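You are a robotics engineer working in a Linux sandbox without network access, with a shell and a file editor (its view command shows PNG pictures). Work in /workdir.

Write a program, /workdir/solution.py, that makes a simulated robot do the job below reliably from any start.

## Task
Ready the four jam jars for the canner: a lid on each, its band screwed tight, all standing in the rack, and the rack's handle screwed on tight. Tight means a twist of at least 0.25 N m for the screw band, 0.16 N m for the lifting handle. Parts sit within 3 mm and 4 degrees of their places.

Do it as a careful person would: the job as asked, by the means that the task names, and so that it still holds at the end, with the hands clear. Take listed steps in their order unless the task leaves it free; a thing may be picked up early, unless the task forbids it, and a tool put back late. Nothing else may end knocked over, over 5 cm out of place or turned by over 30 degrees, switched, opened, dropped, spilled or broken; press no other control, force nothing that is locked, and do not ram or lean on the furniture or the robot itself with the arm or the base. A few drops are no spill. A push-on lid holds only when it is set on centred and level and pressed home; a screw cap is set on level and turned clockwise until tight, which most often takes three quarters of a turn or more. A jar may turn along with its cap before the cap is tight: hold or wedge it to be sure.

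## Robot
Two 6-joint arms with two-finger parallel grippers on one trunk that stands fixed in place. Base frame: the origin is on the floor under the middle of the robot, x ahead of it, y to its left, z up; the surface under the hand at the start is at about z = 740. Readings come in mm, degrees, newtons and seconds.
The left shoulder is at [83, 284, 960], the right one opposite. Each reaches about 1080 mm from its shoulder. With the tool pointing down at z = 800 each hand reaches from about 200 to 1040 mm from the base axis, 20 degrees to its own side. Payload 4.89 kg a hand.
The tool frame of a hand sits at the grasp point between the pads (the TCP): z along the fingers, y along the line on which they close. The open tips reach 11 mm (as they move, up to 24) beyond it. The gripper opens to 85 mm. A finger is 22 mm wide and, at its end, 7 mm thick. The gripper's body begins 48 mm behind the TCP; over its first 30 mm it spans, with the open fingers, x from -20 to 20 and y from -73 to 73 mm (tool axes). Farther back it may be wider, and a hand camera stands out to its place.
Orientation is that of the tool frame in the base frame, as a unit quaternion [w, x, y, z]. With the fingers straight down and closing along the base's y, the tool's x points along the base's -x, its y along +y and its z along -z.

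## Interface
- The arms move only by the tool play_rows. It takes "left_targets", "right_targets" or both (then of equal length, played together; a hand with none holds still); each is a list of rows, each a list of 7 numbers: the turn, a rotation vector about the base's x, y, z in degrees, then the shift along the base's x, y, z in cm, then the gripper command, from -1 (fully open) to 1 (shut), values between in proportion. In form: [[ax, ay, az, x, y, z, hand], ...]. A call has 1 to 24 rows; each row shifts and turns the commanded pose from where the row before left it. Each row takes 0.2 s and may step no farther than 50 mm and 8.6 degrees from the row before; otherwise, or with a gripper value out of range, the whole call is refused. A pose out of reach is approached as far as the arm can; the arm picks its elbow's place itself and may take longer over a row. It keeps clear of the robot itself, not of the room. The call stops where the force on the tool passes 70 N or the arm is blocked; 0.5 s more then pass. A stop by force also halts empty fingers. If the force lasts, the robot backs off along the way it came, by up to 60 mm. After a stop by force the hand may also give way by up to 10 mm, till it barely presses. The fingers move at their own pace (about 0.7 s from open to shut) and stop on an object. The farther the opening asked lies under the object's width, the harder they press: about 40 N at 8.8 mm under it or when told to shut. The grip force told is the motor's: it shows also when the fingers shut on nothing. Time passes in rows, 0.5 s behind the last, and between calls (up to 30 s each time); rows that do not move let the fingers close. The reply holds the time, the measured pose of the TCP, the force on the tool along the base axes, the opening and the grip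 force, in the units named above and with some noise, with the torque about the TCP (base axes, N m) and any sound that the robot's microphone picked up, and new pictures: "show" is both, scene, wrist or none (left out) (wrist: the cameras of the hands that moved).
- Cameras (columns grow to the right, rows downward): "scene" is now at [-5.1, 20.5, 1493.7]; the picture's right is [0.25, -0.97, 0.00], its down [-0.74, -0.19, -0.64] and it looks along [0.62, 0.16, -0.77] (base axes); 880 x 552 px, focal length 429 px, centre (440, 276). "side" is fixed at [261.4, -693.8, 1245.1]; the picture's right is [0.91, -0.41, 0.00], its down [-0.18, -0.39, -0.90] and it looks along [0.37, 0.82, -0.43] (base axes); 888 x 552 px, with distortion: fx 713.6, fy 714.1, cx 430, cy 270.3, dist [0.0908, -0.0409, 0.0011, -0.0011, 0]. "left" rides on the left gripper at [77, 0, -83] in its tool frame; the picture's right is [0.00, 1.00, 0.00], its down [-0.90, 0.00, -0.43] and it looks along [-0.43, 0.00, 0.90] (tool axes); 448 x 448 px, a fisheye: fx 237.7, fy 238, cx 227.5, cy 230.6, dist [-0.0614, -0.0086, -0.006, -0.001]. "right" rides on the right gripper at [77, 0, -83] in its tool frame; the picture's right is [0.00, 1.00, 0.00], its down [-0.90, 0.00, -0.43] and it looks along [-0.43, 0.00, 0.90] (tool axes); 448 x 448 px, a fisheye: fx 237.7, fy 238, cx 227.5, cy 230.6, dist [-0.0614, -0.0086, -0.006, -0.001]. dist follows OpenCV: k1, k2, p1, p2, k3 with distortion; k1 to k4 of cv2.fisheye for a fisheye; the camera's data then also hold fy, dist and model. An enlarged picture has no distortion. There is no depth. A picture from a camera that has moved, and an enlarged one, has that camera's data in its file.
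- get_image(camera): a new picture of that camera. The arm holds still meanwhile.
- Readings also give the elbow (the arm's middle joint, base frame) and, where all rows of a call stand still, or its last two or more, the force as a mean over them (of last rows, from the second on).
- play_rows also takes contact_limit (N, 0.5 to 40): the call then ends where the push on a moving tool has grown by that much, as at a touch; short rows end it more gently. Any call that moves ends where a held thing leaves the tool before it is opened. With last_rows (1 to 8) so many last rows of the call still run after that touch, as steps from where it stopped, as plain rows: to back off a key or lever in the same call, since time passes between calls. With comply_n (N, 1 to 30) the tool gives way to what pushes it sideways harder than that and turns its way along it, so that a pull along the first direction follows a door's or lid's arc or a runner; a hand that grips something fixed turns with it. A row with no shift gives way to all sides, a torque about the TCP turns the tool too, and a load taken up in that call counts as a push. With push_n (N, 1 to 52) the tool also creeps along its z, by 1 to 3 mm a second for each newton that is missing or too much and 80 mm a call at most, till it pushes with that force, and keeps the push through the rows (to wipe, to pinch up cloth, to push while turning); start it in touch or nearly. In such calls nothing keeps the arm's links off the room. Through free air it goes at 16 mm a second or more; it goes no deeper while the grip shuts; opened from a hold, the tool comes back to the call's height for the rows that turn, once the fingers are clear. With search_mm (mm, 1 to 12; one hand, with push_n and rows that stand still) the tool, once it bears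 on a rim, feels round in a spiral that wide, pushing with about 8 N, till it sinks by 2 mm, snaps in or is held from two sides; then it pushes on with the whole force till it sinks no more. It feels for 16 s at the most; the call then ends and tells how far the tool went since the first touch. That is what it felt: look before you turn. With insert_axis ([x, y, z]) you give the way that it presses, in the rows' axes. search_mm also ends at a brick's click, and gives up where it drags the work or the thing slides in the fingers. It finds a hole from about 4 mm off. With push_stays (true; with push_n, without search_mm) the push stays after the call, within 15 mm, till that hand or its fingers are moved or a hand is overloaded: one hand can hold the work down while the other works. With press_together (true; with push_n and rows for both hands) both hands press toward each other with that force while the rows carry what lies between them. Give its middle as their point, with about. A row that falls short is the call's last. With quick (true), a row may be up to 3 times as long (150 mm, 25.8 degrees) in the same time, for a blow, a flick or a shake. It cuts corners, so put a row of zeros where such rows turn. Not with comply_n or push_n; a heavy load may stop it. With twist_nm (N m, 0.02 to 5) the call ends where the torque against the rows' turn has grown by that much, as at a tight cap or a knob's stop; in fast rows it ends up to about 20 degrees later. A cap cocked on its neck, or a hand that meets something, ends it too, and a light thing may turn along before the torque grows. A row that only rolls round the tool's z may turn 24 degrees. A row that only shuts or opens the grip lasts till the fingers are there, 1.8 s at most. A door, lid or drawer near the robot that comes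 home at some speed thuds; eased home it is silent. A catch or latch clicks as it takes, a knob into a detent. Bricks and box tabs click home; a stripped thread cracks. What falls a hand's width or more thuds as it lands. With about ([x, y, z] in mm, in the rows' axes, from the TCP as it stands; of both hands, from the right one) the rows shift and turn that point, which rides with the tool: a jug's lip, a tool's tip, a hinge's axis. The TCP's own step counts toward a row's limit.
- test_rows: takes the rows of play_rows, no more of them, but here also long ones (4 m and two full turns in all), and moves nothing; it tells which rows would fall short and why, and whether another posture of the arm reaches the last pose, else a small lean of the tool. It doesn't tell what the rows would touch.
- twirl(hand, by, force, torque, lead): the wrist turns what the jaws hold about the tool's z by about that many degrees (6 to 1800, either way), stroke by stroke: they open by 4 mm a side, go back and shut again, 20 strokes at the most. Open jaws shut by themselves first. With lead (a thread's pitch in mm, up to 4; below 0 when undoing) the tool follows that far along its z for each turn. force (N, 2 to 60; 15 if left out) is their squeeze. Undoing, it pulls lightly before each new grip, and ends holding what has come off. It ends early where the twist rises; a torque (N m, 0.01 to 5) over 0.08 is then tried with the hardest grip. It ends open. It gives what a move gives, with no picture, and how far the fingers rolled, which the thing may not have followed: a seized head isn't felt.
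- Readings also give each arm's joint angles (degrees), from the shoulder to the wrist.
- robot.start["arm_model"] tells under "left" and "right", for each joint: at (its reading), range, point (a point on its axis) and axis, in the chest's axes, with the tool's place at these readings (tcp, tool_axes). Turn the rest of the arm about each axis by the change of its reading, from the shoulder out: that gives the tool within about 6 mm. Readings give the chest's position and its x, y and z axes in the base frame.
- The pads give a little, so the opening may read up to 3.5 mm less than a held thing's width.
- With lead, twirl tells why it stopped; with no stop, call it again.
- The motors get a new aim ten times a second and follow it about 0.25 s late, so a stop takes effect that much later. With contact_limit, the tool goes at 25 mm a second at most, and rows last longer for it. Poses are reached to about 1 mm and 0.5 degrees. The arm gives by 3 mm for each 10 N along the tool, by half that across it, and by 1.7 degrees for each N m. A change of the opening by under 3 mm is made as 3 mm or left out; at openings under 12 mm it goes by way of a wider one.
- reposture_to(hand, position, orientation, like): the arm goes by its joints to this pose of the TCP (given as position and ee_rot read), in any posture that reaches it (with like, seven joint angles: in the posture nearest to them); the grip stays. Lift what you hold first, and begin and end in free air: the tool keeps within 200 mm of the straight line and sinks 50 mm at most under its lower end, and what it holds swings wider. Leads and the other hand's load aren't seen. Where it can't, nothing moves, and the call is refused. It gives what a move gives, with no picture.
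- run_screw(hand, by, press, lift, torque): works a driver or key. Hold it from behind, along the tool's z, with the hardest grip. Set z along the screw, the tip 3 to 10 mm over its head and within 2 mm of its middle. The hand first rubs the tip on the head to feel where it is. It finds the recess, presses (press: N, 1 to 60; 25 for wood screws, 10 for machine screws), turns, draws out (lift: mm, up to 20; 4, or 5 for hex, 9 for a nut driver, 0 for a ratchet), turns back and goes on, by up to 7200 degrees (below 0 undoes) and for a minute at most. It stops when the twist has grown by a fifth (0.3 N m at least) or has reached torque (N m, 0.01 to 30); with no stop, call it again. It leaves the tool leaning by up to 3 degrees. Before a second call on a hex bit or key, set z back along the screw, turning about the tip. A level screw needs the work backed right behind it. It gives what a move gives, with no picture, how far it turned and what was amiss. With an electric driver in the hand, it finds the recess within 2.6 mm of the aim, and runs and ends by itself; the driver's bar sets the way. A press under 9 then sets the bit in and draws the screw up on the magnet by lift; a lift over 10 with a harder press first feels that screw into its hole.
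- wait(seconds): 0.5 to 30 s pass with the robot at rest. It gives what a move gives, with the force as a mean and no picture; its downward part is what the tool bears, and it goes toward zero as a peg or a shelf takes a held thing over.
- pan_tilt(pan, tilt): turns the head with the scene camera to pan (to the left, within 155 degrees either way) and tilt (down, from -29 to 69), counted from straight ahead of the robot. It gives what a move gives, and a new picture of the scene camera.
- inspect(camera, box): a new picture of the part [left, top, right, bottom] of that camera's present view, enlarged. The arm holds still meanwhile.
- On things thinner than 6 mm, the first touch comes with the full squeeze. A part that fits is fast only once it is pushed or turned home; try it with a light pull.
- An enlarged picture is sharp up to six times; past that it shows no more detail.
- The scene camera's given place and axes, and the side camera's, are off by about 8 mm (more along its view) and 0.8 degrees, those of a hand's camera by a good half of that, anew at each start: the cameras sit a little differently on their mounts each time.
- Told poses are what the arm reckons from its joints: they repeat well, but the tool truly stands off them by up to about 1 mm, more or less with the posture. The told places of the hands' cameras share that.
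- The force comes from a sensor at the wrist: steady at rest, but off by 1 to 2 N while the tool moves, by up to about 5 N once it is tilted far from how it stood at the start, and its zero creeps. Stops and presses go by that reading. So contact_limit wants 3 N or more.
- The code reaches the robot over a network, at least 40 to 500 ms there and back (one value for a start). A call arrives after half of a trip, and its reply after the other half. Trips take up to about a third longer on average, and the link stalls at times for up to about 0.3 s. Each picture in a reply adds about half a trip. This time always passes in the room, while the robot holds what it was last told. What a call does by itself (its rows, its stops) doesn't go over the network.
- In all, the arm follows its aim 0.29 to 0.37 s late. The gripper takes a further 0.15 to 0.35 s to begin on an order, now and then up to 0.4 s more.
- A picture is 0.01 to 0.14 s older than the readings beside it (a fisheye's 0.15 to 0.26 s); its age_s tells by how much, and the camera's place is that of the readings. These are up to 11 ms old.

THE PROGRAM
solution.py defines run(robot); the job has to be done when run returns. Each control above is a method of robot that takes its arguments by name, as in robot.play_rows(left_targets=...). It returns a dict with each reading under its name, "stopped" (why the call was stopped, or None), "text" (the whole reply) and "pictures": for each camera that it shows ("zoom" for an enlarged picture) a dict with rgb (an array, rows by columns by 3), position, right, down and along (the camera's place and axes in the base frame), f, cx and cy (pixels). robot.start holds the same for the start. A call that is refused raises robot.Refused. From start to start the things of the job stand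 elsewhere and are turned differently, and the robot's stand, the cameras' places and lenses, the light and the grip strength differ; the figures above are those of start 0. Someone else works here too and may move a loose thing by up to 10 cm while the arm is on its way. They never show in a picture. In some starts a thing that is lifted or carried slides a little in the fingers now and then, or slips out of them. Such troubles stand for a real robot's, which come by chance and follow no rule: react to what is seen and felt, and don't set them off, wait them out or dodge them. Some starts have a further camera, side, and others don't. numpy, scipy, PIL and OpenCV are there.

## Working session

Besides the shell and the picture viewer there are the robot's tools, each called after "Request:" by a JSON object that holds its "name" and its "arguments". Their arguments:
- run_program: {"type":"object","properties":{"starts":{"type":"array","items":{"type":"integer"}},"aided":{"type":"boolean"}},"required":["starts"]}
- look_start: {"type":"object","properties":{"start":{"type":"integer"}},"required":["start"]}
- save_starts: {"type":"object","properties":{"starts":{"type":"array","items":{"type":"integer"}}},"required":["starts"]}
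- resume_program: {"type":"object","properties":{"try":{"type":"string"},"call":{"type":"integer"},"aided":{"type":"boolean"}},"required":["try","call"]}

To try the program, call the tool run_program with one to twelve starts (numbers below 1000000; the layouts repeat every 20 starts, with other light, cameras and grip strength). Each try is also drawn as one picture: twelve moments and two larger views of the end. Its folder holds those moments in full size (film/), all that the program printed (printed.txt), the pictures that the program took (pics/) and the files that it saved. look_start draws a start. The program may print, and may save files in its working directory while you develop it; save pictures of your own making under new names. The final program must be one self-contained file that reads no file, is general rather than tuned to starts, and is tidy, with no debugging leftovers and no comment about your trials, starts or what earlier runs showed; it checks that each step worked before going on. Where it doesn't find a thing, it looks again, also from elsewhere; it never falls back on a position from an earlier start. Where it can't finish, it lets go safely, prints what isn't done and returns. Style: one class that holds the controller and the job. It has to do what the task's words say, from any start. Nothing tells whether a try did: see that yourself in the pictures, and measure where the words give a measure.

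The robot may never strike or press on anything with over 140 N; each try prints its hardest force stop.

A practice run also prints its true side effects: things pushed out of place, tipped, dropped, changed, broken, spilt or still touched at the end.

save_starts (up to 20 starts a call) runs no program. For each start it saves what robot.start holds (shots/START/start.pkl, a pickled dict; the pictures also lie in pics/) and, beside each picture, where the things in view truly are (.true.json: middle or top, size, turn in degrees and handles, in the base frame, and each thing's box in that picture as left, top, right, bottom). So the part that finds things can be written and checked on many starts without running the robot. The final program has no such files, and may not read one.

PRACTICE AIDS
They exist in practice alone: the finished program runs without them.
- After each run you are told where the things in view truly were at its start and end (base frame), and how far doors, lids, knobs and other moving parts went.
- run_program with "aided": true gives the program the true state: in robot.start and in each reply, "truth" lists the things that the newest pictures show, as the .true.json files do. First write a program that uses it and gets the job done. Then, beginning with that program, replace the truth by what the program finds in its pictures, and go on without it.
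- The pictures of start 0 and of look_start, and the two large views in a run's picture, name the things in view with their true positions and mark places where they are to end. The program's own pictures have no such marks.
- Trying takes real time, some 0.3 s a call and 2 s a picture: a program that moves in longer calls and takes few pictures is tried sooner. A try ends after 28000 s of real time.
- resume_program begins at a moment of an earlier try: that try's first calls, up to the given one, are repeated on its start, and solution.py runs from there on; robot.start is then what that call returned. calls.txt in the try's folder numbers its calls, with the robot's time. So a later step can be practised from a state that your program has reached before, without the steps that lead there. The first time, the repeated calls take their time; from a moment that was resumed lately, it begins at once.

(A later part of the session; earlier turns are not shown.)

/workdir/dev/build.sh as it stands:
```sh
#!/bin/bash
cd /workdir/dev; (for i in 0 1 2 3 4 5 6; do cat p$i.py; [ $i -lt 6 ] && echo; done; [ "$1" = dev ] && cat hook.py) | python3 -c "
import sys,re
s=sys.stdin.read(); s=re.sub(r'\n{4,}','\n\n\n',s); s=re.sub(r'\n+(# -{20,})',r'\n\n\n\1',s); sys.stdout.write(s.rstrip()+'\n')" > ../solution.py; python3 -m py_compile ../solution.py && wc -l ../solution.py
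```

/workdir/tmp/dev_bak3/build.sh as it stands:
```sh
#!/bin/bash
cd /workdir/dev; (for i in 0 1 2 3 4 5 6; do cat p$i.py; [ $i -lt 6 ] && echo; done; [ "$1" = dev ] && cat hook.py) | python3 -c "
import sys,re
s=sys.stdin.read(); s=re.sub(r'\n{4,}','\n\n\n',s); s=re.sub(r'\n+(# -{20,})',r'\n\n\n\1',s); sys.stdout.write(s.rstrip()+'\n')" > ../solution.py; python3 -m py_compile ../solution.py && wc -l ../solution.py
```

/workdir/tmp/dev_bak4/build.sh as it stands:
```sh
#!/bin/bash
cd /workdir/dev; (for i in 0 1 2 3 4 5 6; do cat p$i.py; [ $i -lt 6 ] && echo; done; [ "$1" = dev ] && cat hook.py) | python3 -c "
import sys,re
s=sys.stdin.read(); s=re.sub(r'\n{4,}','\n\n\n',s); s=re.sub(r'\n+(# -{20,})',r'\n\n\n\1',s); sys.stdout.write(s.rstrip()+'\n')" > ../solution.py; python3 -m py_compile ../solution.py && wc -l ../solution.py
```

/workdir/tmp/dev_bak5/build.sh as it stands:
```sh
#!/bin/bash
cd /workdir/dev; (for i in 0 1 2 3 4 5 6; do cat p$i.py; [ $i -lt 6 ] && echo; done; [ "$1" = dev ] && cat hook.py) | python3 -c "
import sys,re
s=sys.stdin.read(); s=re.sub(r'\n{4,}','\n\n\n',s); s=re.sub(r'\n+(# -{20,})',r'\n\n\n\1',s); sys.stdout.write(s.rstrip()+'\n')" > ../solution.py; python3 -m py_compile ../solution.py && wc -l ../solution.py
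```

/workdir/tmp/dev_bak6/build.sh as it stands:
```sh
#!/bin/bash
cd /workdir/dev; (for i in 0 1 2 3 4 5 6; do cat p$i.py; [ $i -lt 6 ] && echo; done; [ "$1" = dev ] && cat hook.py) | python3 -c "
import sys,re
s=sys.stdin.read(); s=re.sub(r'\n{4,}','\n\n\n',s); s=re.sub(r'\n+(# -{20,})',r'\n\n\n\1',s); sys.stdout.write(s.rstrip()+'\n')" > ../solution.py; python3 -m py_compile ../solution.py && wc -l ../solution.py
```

```bash
cd /workdir; dev/build.sh; sed -n 1,560p solution.py
```

```text
1784 ../solution.py
"""Ready four jam jars for the canner with two arms.

Each jar is stood on a free spot of the table, gets its lid and its band, is held by one hand
while the other screws the band tight, and is then stood in the rack. The rack's handle goes on
last. Everything is found with the hand cameras. Lengths are in mm, angles in degrees.
"""
from types import SimpleNamespace as Record

import cv2
import numpy as np
from scipy import ndimage
from scipy.optimize import least_squares
from scipy.spatial.transform import Rotation

TABLE = 740.0                       # height of the table top
BOARD = 9.0                         # thickness of the boards on it
UP = np.array([0.0, 0.0, 1.0])
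DOWN = np.diag([-1.0, 1.0, -1.0])   # the tool with its fingers straight down
CAMERA = np.array([77, 0, -83.0])   # where a hand's camera rides in its tool frame
HANDS = ("left", "right")
OTHER = {"left": "right", "right": "left"}
SIDE = {"left": 1, "right": -1}


# ---------------------------------------------------------------- geometry

def unit(v):
    v = np.asarray(v, float)
    return v / (np.linalg.norm(v, axis=-1, keepdims=True) + 1e-12)


def turn(vector):
    """The matrix of a rotation vector."""
    return Rotation.from_rotvec(vector, degrees=True).as_matrix()


def turn_vector(matrix):
    return Rotation.from_matrix(matrix).as_rotvec(degrees=True)


def angle_between(a, b):
    return np.degrees(np.arccos(np.clip(np.sum(unit(a) * unit(b), -1), -1, 1)))


def wrap(angle):
    return (angle + 180) % 360 - 180


def heading(angle):
    """Level unit vectors at these angles from the base's x."""
    a = np.radians(angle)
    return np.stack([np.cos(a), np.sin(a), np.zeros_like(a)], -1)


def across(axis):
    """Two unit vectors that make a right-handed frame with the axis; the first is level."""
    first = unit(np.cross(UP, axis) + [1e-6, 0, 0])
    return first, np.cross(axis, first)


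def circle(axis):
    """Sixteen unit vectors round an axis."""
    return heading(np.arange(0, 360, 22.5))[:, :2] @ np.array(across(axis))


def align(a, b):
    """The shortest rotation that takes direction a to direction b."""
    return turn(unit(np.cross(a, b)) * angle_between(a, b))


def down(yaw):
    return turn(UP * yaw) @ DOWN


def frame(place, axes):
    """One or many poses of a tool."""
    place = np.array(place, float)
    return Record(place=place, axes=np.broadcast_to(axes, place.shape + (3,)))


def shifted(tool, step):
    return frame(tool.place + step, tool.axes)


def dot(a, b):
    return np.sum(a * b, -1)


def ramp(value, low, high):
    return np.clip((value - low) / (high - low), 0, 1)


def level_distance(a, b):
    return np.linalg.norm(np.asarray(a)[..., :2] - np.asarray(b)[..., :2], axis=-1)


# ---------------------------------------------------------------- the gripper's shape

def tip_reach(width):
    """How far the fingertips stand beyond the TCP at this opening."""
    return np.sqrt(57.15 ** 2 - (width / 2 - 5.4) ** 2) - 32.4


def gripper_boxes(width):
    """The hand as boxes (low corner, high corner) in its tool frame, fingers first."""
    tip, half = tip_reach(width), width / 2
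    boxes = []
    for side in (-1, 1):
        for x, inner, outer, z0, z1 in ((11, half, half + 8, tip - 6, tip),
                                        (11, half, half + 15, tip - 39, tip - 6),
                                        (14, half + 4, half + 34, tip - 62, tip - 39)):
            y0, y1 = sorted((side * inner, side * outer))
            boxes.append(((-x, y0, z0), (x, y1, z1)))
    boxes += [((-19, -72, -96), (19, 72, -48)), ((-38, -38, -200), (38, 38, -96)),
              ((-56, -16, -126), (-33, 16, -88)), ((38, -7, -133), (70, 7, -108)), ((64, -16, -122), (101, 16, -87))]
    return np.array(boxes, float)


def box_points(box, spacing):
    """Points on the faces of a box, its corners among them."""
    lines = [np.linspace(low, high, 2 + int((high - low) / spacing)) for low, high in box.T]
    points = np.stack(np.meshgrid(*lines), -1).reshape(-1, 3)
    return points[((points == box[0]) | (points == box[1])).any(1)]


# ---------------------------------------------------------------- pictures

def project(view, points):
    """Pixel columns and rows of points of the base frame."""
    v = (points - view.place) @ view.axes.T
    x, y, z = v[..., 0], v[..., 1], v[..., 2]
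    if view.dist is None:
        scale = 1 / np.maximum(z, 1.0)
    else:
        radius = np.hypot(x, y) + 1e-9
        theta = np.minimum(np.arctan2(radius, z), 1.3)
        k, t = view.dist, theta * theta
        scale = theta * (1 + t * (k[0] + t * (k[1] + t * (k[2] + t * k[3])))) / radius
    return np.stack([x * scale, y * scale], -1) * view.focal + view.centre


def sample(image, pixels):
    """The image's values at these pixels; zero outside."""
    flat = pixels.reshape(-1, 2).astype(np.float32)
    count = len(flat)
    flat = np.concatenate([flat, np.zeros((-count % 512, 2), np.float32)]).reshape(-1, 512, 2)
    values = cv2.remap(image, flat, None, cv2.INTER_LINEAR, borderMode=cv2.BORDER_CONSTANT)
    return values.reshape(-1, *image.shape[2:])[:count].reshape(pixels.shape[:-1] + image.shape[2:])


def mount(view, fix):
    """Correct the told place and axes of a view's camera by a turn and a shift in its own frame."""
    view.axes = turn(fix[:3]).T @ view.told_axes
    view.place = view.told_place + fix[3:] @ view.told_axes


def camera(picture, tool, fix):
    """The geometry of a picture; its place is reckoned from the tool's, so that the two agree."""
    u, _, vt = np.linalg.svd(np.array([picture["right"], picture["down"], picture["along"]], float))
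    view = Record(told_axes=u @ vt, told_place=tool.place + tool.axes @ CAMERA, size=picture["rgb"].shape[1::-1],
                  focal=np.array([picture["f"], picture.get("fy", picture["f"])]),
                  centre=np.array([picture["cx"], picture["cy"]]) - 0.5,
                  dist=np.array(picture["dist"]) if picture.get("model") == "fisheye" else None)
    mount(view, fix)
    return view


def make_view(picture, hand, tool, width, fix, wood=None, covers=()):
    """A hand camera's picture with its geometry, the part not covered by anything, and its colours."""
    view = camera(picture, tool, fix)
    view.hand, view.edges = hand, {}
    rgb = picture["rgb"].astype(np.float32)
    free = np.ones(rgb.shape[:2], np.uint8)
    if view.dist is not None:
        rows, columns = np.indices(free.shape)
        free[np.hypot(columns - view.centre[0], rows - view.centre[1]) > 0.93 * view.focal[0]] = 0
    covers = list(covers)
    for box in gripper_boxes(width)[:7] + np.array([[-1.5], [1.5]]):
        cuts = np.linspace(box[0, 1], box[1, 1], 2 + int((box[1, 1] - box[0, 1]) // 20))
        for box[0, 1], box[1, 1] in zip(cuts, cuts[1:]):
            covers.append(tool.place + box_points(box, 1000) @ tool.axes.T)
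    for points in covers:
        pixels = np.clip(project(view, points), -9000, 9000)
        cv2.fillConvexPoly(free, cv2.convexHull(pixels.astype(np.int32)), 0)
    view.free = free.astype(np.float32)
    grain = max(0.7, view.focal[0] / 900)
    view.smooth = cv2.GaussianBlur(rgb, (0, 0), grain)
    light = np.log(view.smooth + 8)
    view.tones = np.dstack([light.mean(2), light[..., 0] - light[..., 2],
                            2 * light[..., 1] - light[..., 0] - light[..., 2]])
    if wood is None:
        tones = view.tones[free > 0]
        tones = tones[(tones[:, 1] > 0.2) & (np.abs(tones[:, 2]) < 0.2)]
        wood = np.median(tones[tones[:, 0] >= np.median(tones[:, 0])], 0) if len(tones) else np.zeros(3)
    view.wood = wood
    bright, warm, hue = np.moveaxis(view.tones - wood.astype(np.float32), -1, 0)
    red, gold = ramp(-hue, 0.10, 0.30), ramp(hue, 0.05, 0.17) * ramp(warm, -0.25, -0.1)
    grey = ramp(-warm, 0.14, 0.26) * (1 - red) * (1 - gold)
    planes = dict(red=red, gold=gold, grey=grey, red_or_grey=np.maximum(red, grey), red_or_gold=np.maximum(red, gold),
                  white=grey * ramp(bright, -0.25, 0.05), dark=grey * ramp(-bright, 0.3, 0.65),
                  wood=(1 - red) * (1 - gold) * (1 - grey) * ramp(bright, -1.3, -0.9),
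                  pale=ramp(-warm, -0.2, 0.03))
    view.colours = {name: (255 * plane * view.free).astype(np.uint8) for name, plane in planes.items()}
    return view


def cropped(view, point, radius):
    """The part of a view that shows what is within the radius of a point."""
    pixels = project(view, point + radius * heading(np.arange(0, 360, 30))[:, :2] @ view.axes[:2])
    low, high = np.clip([pixels.min(0), pixels.max(0)], 0, view.size).astype(int)
    part = np.s_[low[1]:high[1], low[0]:high[0]]
    return Record(place=view.place, axes=view.axes, focal=view.focal, centre=view.centre - low, dist=view.dist,
                  edges={}, free=view.free[part], tones=view.tones[part],
                  colours={name: plane[part] for name, plane in view.colours.items()})


def vote(views, colour, points):
    """The share of the views that show this colour at each point; near views count for more."""
    total, weight = 0.0, 1e-9
    for view in views:
        pixels = project(view, points)
        nearness = (300 / np.linalg.norm(points - view.place, axis=-1)) ** 2
        total = total + nearness * sample(view.colours[colour], pixels) / 255
        weight = weight + nearness * sample(view.free, pixels)
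    return total / (weight + 0.15)


# ---------------------------------------------------------------- the shapes of the things

# Round things about their middle. Their solids are cylinders along the axis: radius, from, to.
# Their circles show as edges: radius, height, the way that their outside faces along the axis
# (0 for a hole), how much they count, and whether the thing's colour ends (1) or begins (-1) there.
# Through a mouth (radius, height) one sees the inside.
SHAPES = {
    "jar": Record(colour="red", solids=[(23, -41, -34), (27.8, -34, 21), (24.2, 21, 33.5)],
                  circles=[(23, -41, -1, 0.7, 0), (27.8, -34, -1, 1, 1), (27.8, 21, 1, 1, 1), (24.2, 33.5, 1, 1, 1),
                           (24.2, 41, 1, 0.6, 0), (20, 40, 0, 0.4, 0)]),
    "lid": Record(colour="grey", solids=[(24.3, 2, 4.3), (18, -5, 2)],
                  circles=[(24.3, 4.3, 1, 1, 1), (24.3, 2, -1, 1, 1), (19.7, 0.5, -1, 1.5, 1), (17.8, -5, -1, 0.5, 0)]),
    "lid from below": Record(colour="red", solids=[(24.2, -1, 1), (18, -6.5, -1)],
                             circles=[(24.2, 1, 1, 0.5, 0), (24.7, -1, -1, 1, 1), (20, -4, -1, 1.2, -1),
                                      (18, -6.5, -1, 0.5, 0)]),
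    "band": Record(colour="gold", solids=[(28.5, -8.5, 4), (27.3, 4, 9)], mouth=(25.4, -8.5),
                   circles=[(27.3, 9, 1, 1, 1), (28.6, -8.5, -1, 1, 1), (19.4, 9, 0, 1.5, 1), (25.5, -8.5, 0, 1, 0)]),
    "handle": Record(colour="grey", solids=[(15.8, 44, 58.5), (5, -46, 44), (11, -61.5, -46)],
                     circles=[(15.8, 58.5, 1, 1, 1), (15.8, 44, -1, 1, 1), (11, -46, 1, 1, 1), (11, -61.5, -1, 1, 1),
                              (12.8, 61.5, 1, 0.6, 0)]),
    "rack": Record(colour="grey"),
    "post": Record(solids=[(13, -18, -5)]),
}
LID_SEAT, BAND_REST, BAND_SEAT = 41.0, 45.0, 39.0       # heights of their middles over the jar's
RACK_HALF, RACK_PLATE, RING_OFFSET, RING_TOP = 85.0, 8.0, 45.0, 33.0
HANDLE_REST, HANDLE_SEAT = 85.0, 82.0                   # heights of its middle over the rack's foot


def topped(part, height, colour):
    """The shape of a jar with a lid or a band on top."""
    jar, top = SHAPES["jar"], SHAPES[part]
    return Record(colour=colour, solids=jar.solids + [(r, low + height, high + height) for r, low, high in top.solids],
                  circles=jar.circles[:3] + [(r, z + height, *rest) for r, z, *rest in top.circles[:3]])


SHAPES.update(lidded=topped("lid", LID_SEAT, "red_or_grey"), banded=topped("band", BAND_REST, "red_or_gold"),
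              closed=topped("band", BAND_SEAT, "red_or_gold"))
JARS = ("jar", "lidded", "banded", "closed")


def ring_places(rack):
    """The middles of the four jars when they stand in the rack."""
    sides = np.array([rack.axis, np.cross(UP, rack.axis)])
    return rack.centre + RING_OFFSET * np.array([[1, 1], [1, -1], [-1, -1], [-1, 1]]) @ sides + (RACK_PLATE + 41) * UP


def rims(thing, grow=0.0):
    """For each solid of a round thing, points round its two ends."""
    return [np.vstack([thing.centre + (radius + grow) * circle(thing.axis) + z * thing.axis
                       for z in (low - grow, high + grow)]) for radius, low, high in SHAPES[thing.kind].solids]


def round_outline(shape, centres, axes, eye):
    """Edge points of round things seen from the eye: places, tangents, outward normals, lengths."""
    towards = eye - centres
    eye_height = np.sum(towards * axes, -1, keepdims=True)
    radial = towards - eye_height * axes
    eye_radius = np.linalg.norm(radial, axis=-1, keepdims=True) + 1e-6
    first = unit(radial + 1e-6 * across(axes)[0])
    frame = np.stack([first, np.cross(axes, first), axes], 1)
    parts = []
    for radius, height, facing, weight, painted in shape.circles:
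        count = int(radius * 0.6) + 9
        phi = (np.arange(count) + 0.5) * 2 * np.pi / count + 0 * eye_radius
        cos, sin, one = np.cos(phi), np.sin(phi), np.ones_like(phi)
        outward = (cos, sin, facing * one) if facing else (-cos, -sin, 0 * one)
        parts.append((radius * cos, radius * sin, height * one, -sin, cos, 0 * one, *outward,
                      weight * 2 * np.pi * radius / count * one, painted * one))
    for radius, low, high in shape.solids:
        count = int((high - low) / 8) + 1
        height = low + (np.arange(count) + 0.5) * (high - low) / count + 0 * eye_radius
        one = np.ones_like(height)
        cos = np.minimum(radius / eye_radius, 1) * one
        for sin in (np.sqrt(1 - cos ** 2), -np.sqrt(1 - cos ** 2)):
            parts.append((radius * cos, radius * sin, height, 0 * one, 0 * one, one, cos, sin, 0 * one,
                          (high - low) / count * (cos < 1), one))
    table = np.concatenate([np.stack(part, -1) for part in parts], 1)
    x, y, z, length = table[..., 0], table[..., 1], table[..., 2], table[..., 9]
    dx, dy, dz = eye_radius - x, -y, eye_height - z + 1e-9
    nearest, hidden = -(x * dx + y * dy) / (dx * dx + dy * dy + 1e-9), np.zeros(x.shape, bool)
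    for radius, low, high in shape.solids:
        a, b = (low + 0.05 - z) / dz, (high - 0.05 - z) / dz
        enter, leave = np.maximum(np.minimum(a, b), 0), np.maximum(a, b)
        t = np.clip(nearest, enter, leave)
        hidden |= (leave > enter) & (np.hypot(x + t * dx, y + t * dy) < radius - 0.02)
    if hasattr(shape, "mouth"):
        t = (shape.mouth[1] - z) / dz
        hidden &= (t < 0) | (np.hypot(x + t * dx, y + t * dy) > shape.mouth[0])
    return (centres[:, None] + table[..., :3] @ frame, table[..., 3:6] @ frame, table[..., 6:9] @ frame,
            length * ~hidden, table[..., 10])


def rack_outline(centres, axes, eye):
    """The same for the rack's plate, rings and stud; its centre lies on the table and its axis along a side."""
    rows = []
    for quarter in range(4):
        out, along = heading(90 * quarter), heading(90 * quarter + 90)
        rows += [[*(RACK_HALF * out + step * along), *along, *out, 10, 1] for step in np.linspace(-78, 78, 16)]
        for middle, radius, height, count in ((RING_OFFSET * (out + along), 30, RING_TOP, 12),
                                              (RING_OFFSET * (out + along), 32.7, RING_TOP, 12), (0, 12, 20, 3)):
            for angle in 90 * quarter + np.arange(count) * (360 if np.any(middle) else 90) / count:
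                point = middle + radius * heading(angle) + height * UP
                rows.append([*point, *heading(angle + 90), *heading(angle), 6, 0])
    table = np.array(rows)
    frame = np.stack([axes, np.cross(UP, axes), UP + 0 * axes], 1)
    points, tangents, normals = (table[:, i:i + 3] @ frame for i in (0, 3, 6))
    points = points + centres[:, None]
    far_side = (dot(normals, eye - points) < 0) * table[:, 10]
    return points + RACK_PLATE * far_side[..., None] * UP, tangents, normals, table[:, 9], table[:, 10]


def outline(kind, centres, axes, view):
    """A thing's edges in a picture: pixels, outward normals there, their lengths, and the places."""
    if kind == "lid" and dot(axes[0], unit(view.place - centres[0])) < -0.3:
        kind = "lid from below"
    if kind == "rack":
        points, tangents, normals, length, painted = rack_outline(centres, axes, view.place)
    else:
        points, tangents, normals, length, painted = round_outline(SHAPES[kind], centres, axes, view.place)
    pixels = project(view, points)
    step = project(view, points + tangents) - pixels
    sight = unit(points - view.place)
    side = np.cross(tangents, sight)
    sign = np.sign(np.sum(side * normals, -1))[..., None]
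    outward = unit(np.stack([step[..., 1], -step[..., 0]], -1)) * sign
    return Record(points=points, pixels=pixels, outward=outward, painted=painted, colour=SHAPES[kind].colour,
                  length=length * np.linalg.norm(side, axis=-1))


# ---------------------------------------------------------------- fitting shapes to pictures

SLIDE = np.eye(6)[:2]
SHIFT = np.eye(6)[:3]
SLIDE_AND_TURN = np.eye(6)[[0, 1, 5]] * [1, 1, 1, 1, 1, 0.6]


def any_way(thing):
    """The five ways in which a round thing can move, as rows of a shift and a turn."""
    turns = np.array(across(thing.axis)) * (1.0 if thing.kind == "handle" else 2.0)
    pivot = thing.axis * (22 if thing.kind in JARS else 0)
    return np.vstack([SHIFT, np.hstack([np.cross(pivot, np.radians(turns)), turns])])


def moved(thing, ways, amounts):
    """Centres and axes of the thing after these amounts of each way to move."""
    motion = np.atleast_2d(amounts) @ ways
    return thing.centre + motion[:, :3], unit(thing.axis + np.cross(np.radians(motion[:, 3:]), thing.axis))


def pose(kind, centre, axis=UP, score=0.0):
    return Record(kind=kind, centre=np.array(centre, float), axis=unit(axis), score=score, confirmed=False)


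def tilt_of(thing):
    return angle_between(thing.axis, UP) * (thing.kind != "rack")


def best_of(*fits):
    return max(fits, key=lambda fit: fit.score)


def pixels_per_mm(view, point):
    return view.focal[0] / np.linalg.norm(point - view.place)


def edge_image(view, colour, blur):
    """Per pixel: the doubled angle of any edge, and the way in which the colour fades."""
    blur = 2 ** (round(2 * np.log2(max(blur, 0.7))) / 2)
    if (colour, blur) not in view.edges:
        inner = cv2.erode(view.free, np.ones((5, 5)))
        tones = cv2.GaussianBlur(view.tones, (0, 0), max(0.3, 0.3 * blur))
        gx, gy = (cv2.Sobel(tones, -1, *d) / 8 for d in ((1, 0), (0, 1)))
        floor = (0.035 / max(1, 0.4 * blur)) ** 2
        norm = inner / ((gx * gx + gy * gy).sum(2) + floor)
        paint = cv2.GaussianBlur(view.colours[colour] / np.float32(255), (0, 0), 0.7)
        planes = [(gx * gx - gy * gy).sum(2) * norm, 2 * (gx * gy).sum(2) * norm]
        planes += [-cv2.Sobel(paint, -1, *d) / 8 * inner * 2.5 * np.hypot(blur, 1) for d in ((1, 0), (0, 1))]
        view.edges[colour, blur] = cv2.GaussianBlur(np.dstack(planes).astype(np.float32), (0, 0), blur)
    return view.edges[colour, blur]


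def likeness(kind, centres, axes, views, blur):
    """How well each pose matches the edges and the colour in the views, at a blur given in mm."""
    total = 0.0
    for view in views:
        line = outline(kind, centres, axes, view)
        found = sample(edge_image(view, line.colour, blur * pixels_per_mm(view, centres[0])), line.pixels)
        nx, ny = line.outward[..., 0], line.outward[..., 1]
        edge = (nx * nx - ny * ny) * found[..., 0] + 2 * nx * ny * found[..., 1]
        paint = nx * found[..., 2] + ny * found[..., 3]
        total = total + np.sum(line.length * (edge + line.painted * paint), 1) / np.sqrt(line.length.sum(1) * 300)
    return total / len(views)


def search(thing, views, ways, spread, finest=0.8):
    """The best pose near a guess, by drawing poses from an ever narrower cloud."""
    random = np.random.default_rng(0)
    count = 40 + 24 * len(ways)
    while True:
        blur = max(0.45 * spread, finest)
        amounts = random.normal(0, spread, (count, len(ways)))
        amounts[0] = 0
        scores = likeness(thing.kind, *moved(thing, ways, amounts), views, blur)
        best = np.argsort(-scores)[:count // 16]
        (centre,), (axis,) = moved(thing, ways, np.average(amounts[best], 0, np.arange(len(best), 0, -1) ** 2))
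        thing = pose(thing.kind, centre, axis, scores[best[0]])
        spread *= 0.72
        if spread < finest:
            return thing


def measure(thing, view, reach):
    """For each visible point of the outline, the sharpest edge within reach and its weight."""
    line = outline(thing.kind, thing.centre[None], thing.axis[None], view)
    pixels, normal, length, points = line.pixels[0], line.outward[0], line.length[0], line.points[0]
    use = (length > 0) & (sample(view.free, pixels) > 0.99)
    if not use.any():
        return None
    pixels, normal, scale = pixels[use], normal[use], pixels_per_mm(view, thing.centre)
    offsets = np.linspace(-1.3, 1.3, 21) * max(reach * scale, 1.5)
    sideways = normal[:, None, ::-1] * [1, -1] * max(1.0, scale)
    line = pixels[:, None] + offsets[:, None] * normal[:, None]
    strip = sum(sample(view.smooth, line + k * sideways) for k in (-1, 0, 1)) / 3
    change = np.linalg.norm(np.gradient(strip, offsets, axis=1), axis=-1)
    change *= (sample(view.free, line) > 0.99) / (strip.mean((1, 2))[:, None] + 30)
    peak = 1 + np.argmax((change * np.exp(-0.5 * np.linspace(-1.2, 1.2, 21) ** 2))[:, 1:-1], 1)
    before, at, after = (change[np.arange(len(peak)), peak + k] for k in (-1, 0, 1))
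    bend = np.minimum(before - 2 * at + after, -1e-9)
    gap = offsets[peak] + np.clip((before - after) / (2 * bend), -1.5, 1.5) * (offsets[1] - offsets[0])
    full = length[use] * min(scale, 3)
    return Record(view=view, arms=points[use] - thing.centre, normal=normal, scale=scale, full=full.sum(),
                  target=pixels + gap[:, None] * normal,
                  weight=full * ramp(at - np.percentile(change, 25, axis=1), 0.012, 0.06))


def gaps(edges, points):
    """How far (mm) the measured edges lie outside these points."""
    return np.sum((edges.target - project(edges.view, points)) * edges.normal, -1) / edges.scale


def snap(thing, views, ways, reaches=(2.5, 1.5, 1.0)):
    """Polish a pose by pulling its outline onto the edges; its score is the share that fits."""
    shifts, turns = np.split(0.1 * np.vstack([np.zeros(6), ways])[:, None], 2, -1)
    for reach in reaches:
        found = [edges for edges in (measure(thing, view, reach) for view in views) if edges]
        if not found:
            return pose(thing.kind, thing.centre, thing.axis)
        table = np.hstack([gaps(e, thing.centre + e.arms + shifts + np.cross(np.radians(turns), e.arms))
                           for e in found])
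        gap, slope, weight = table[0], 10 * (table[0] - table[1:]), np.concatenate([e.weight for e in found])
        amounts = np.zeros(len(ways))
        for _ in range(6):
            trust = weight / (1 + ((gap - amounts @ slope) / (0.5 * reach)) ** 2)
            amounts = np.linalg.solve((slope * trust) @ slope.T + 0.5 * np.eye(len(ways)), slope @ (trust * gap))
        (centre,), (axis,) = moved(thing, ways, amounts)
        thing = pose(thing.kind, centre, axis, trust.sum() / sum(e.full for e in found))
    return thing


def sees(view, point, radius):
    """The share of a level disc about the point that the view shows."""
    return sample(view.free, project(view, point + radius * heading(np.arange(0, 360, 30)))).mean()


def lid_edges(lid, views):
    """The edges of a level lid in each of the views that show it whole."""
    found = [(search(search(lid, [view], SLIDE, 7, 2), [view], SHIFT, 3), view) for view in views
             if sees(view, lid.centre, 30) > 0.99 and np.linalg.norm(lid.centre - view.place) < 450]
    edges = [measure(snap(fit, [view], SHIFT), view, 1.2) for fit, view in found if fit.score > 0.6]
    return Record(centre=lid.centre, edges=[e for e in edges if e])


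def calibrate(lids):
    """The turn and shift of a hand camera on its mount with which its views agree on the lids."""
    def errors(x):
        misses = [x[:3] / 0.5, x[3:6] / [4, 4, 8], x[6:7], x[7:] / 20]
        for lid, slide in zip(lids, x[7:].reshape(-1, 2) @ np.eye(3)[:2]):
            for e in lid.edges:
                mount(e.view, x[:6])
                misses.append((gaps(e, lid.centre + slide + e.arms) - x[6] / e.scale) * np.sqrt(e.weight / 30) / 0.3)
        return np.concatenate(misses)

    return least_squares(errors, np.zeros(7 + 2 * len(lids)), loss="soft_l1", f_scale=0.7).x[:6]


def locate(thing, views):
    """A thing's exact pose from near views; its score tells how well it matches them."""
    if thing.kind == "rack":
        best, ways = search(thing, views, SLIDE_AND_TURN, 4, 0.6), SLIDE_AND_TURN
    else:
        best = search(thing, views, any_way(thing), 4, 0.5)
        ways = any_way(best)
        if abs(best.axis[2]) > 0.9:
            level = search(pose(thing.kind, thing.centre, best.axis * UP), views, SHIFT, 4, 0.5)
            # From above, a jar's tilt hardly shows.
            doubt = 0.3 if thing.kind in JARS and (tilt_of(thing) < 0.1 or abs(best.axis[2]) > 0.995) else 0.1
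            if level.score > best.score - doubt:
                best, ways = snap(level, views, SHIFT, (1.5, 1.0)), SHIFT
                best.score = level.score
                rest = rest_height(best)
                if abs(rest - best.centre[2]) < 4:
                    sight = best.centre - views[0].place
                    best.centre, ways = best.centre + sight * (rest - best.centre[2]) / sight[2], SLIDE
    fit = snap(best, views, ways, (1.5, 1.0, 0.7))
    return pose(thing.kind, fit.centre, fit.axis, best.score)


def lowest(kind, axis):
    """How far below its middle a round thing reaches with this axis."""
    return max(radius * np.hypot(*axis[:2]) - height * axis[2] for radius, height, *_ in SHAPES[kind].circles)


def rest_height(thing):
    """The nearest height at which a level thing can rest: on the table, a board, a post or the rack."""
    supports = {"lid": (0, BOARD, 21), "closed": (0, RACK_PLATE)}.get(thing.kind, (0, BOARD))
    heights = TABLE + lowest(thing.kind, thing.axis) + np.array(supports)
    return heights[np.argmin(np.abs(heights - thing.centre[2]))]


# ---------------------------------------------------------------- finding things

CELL = 4.0                          # side of a cell of the maps of the table
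ROOM = (np.array([100.0, -750.0]), np.array([1400.0, 1000.0]))
LEAST_SCORE = dict(rack=0.7, closed=0.7, banded=0.7, lidded=0.8, jar=0.75, lid=0.9, band=0.65, handle=0.55)


def grid(z=TABLE):
    xs, ys = (np.arange(low, high, CELL) for low, high in zip(*ROOM))
    return np.stack([*np.meshgrid(xs, ys, indexing="ij"), np.full((len(xs), len(ys)), z)], -1)


def look_up(plane, points):
    """A map's values under these points."""
```

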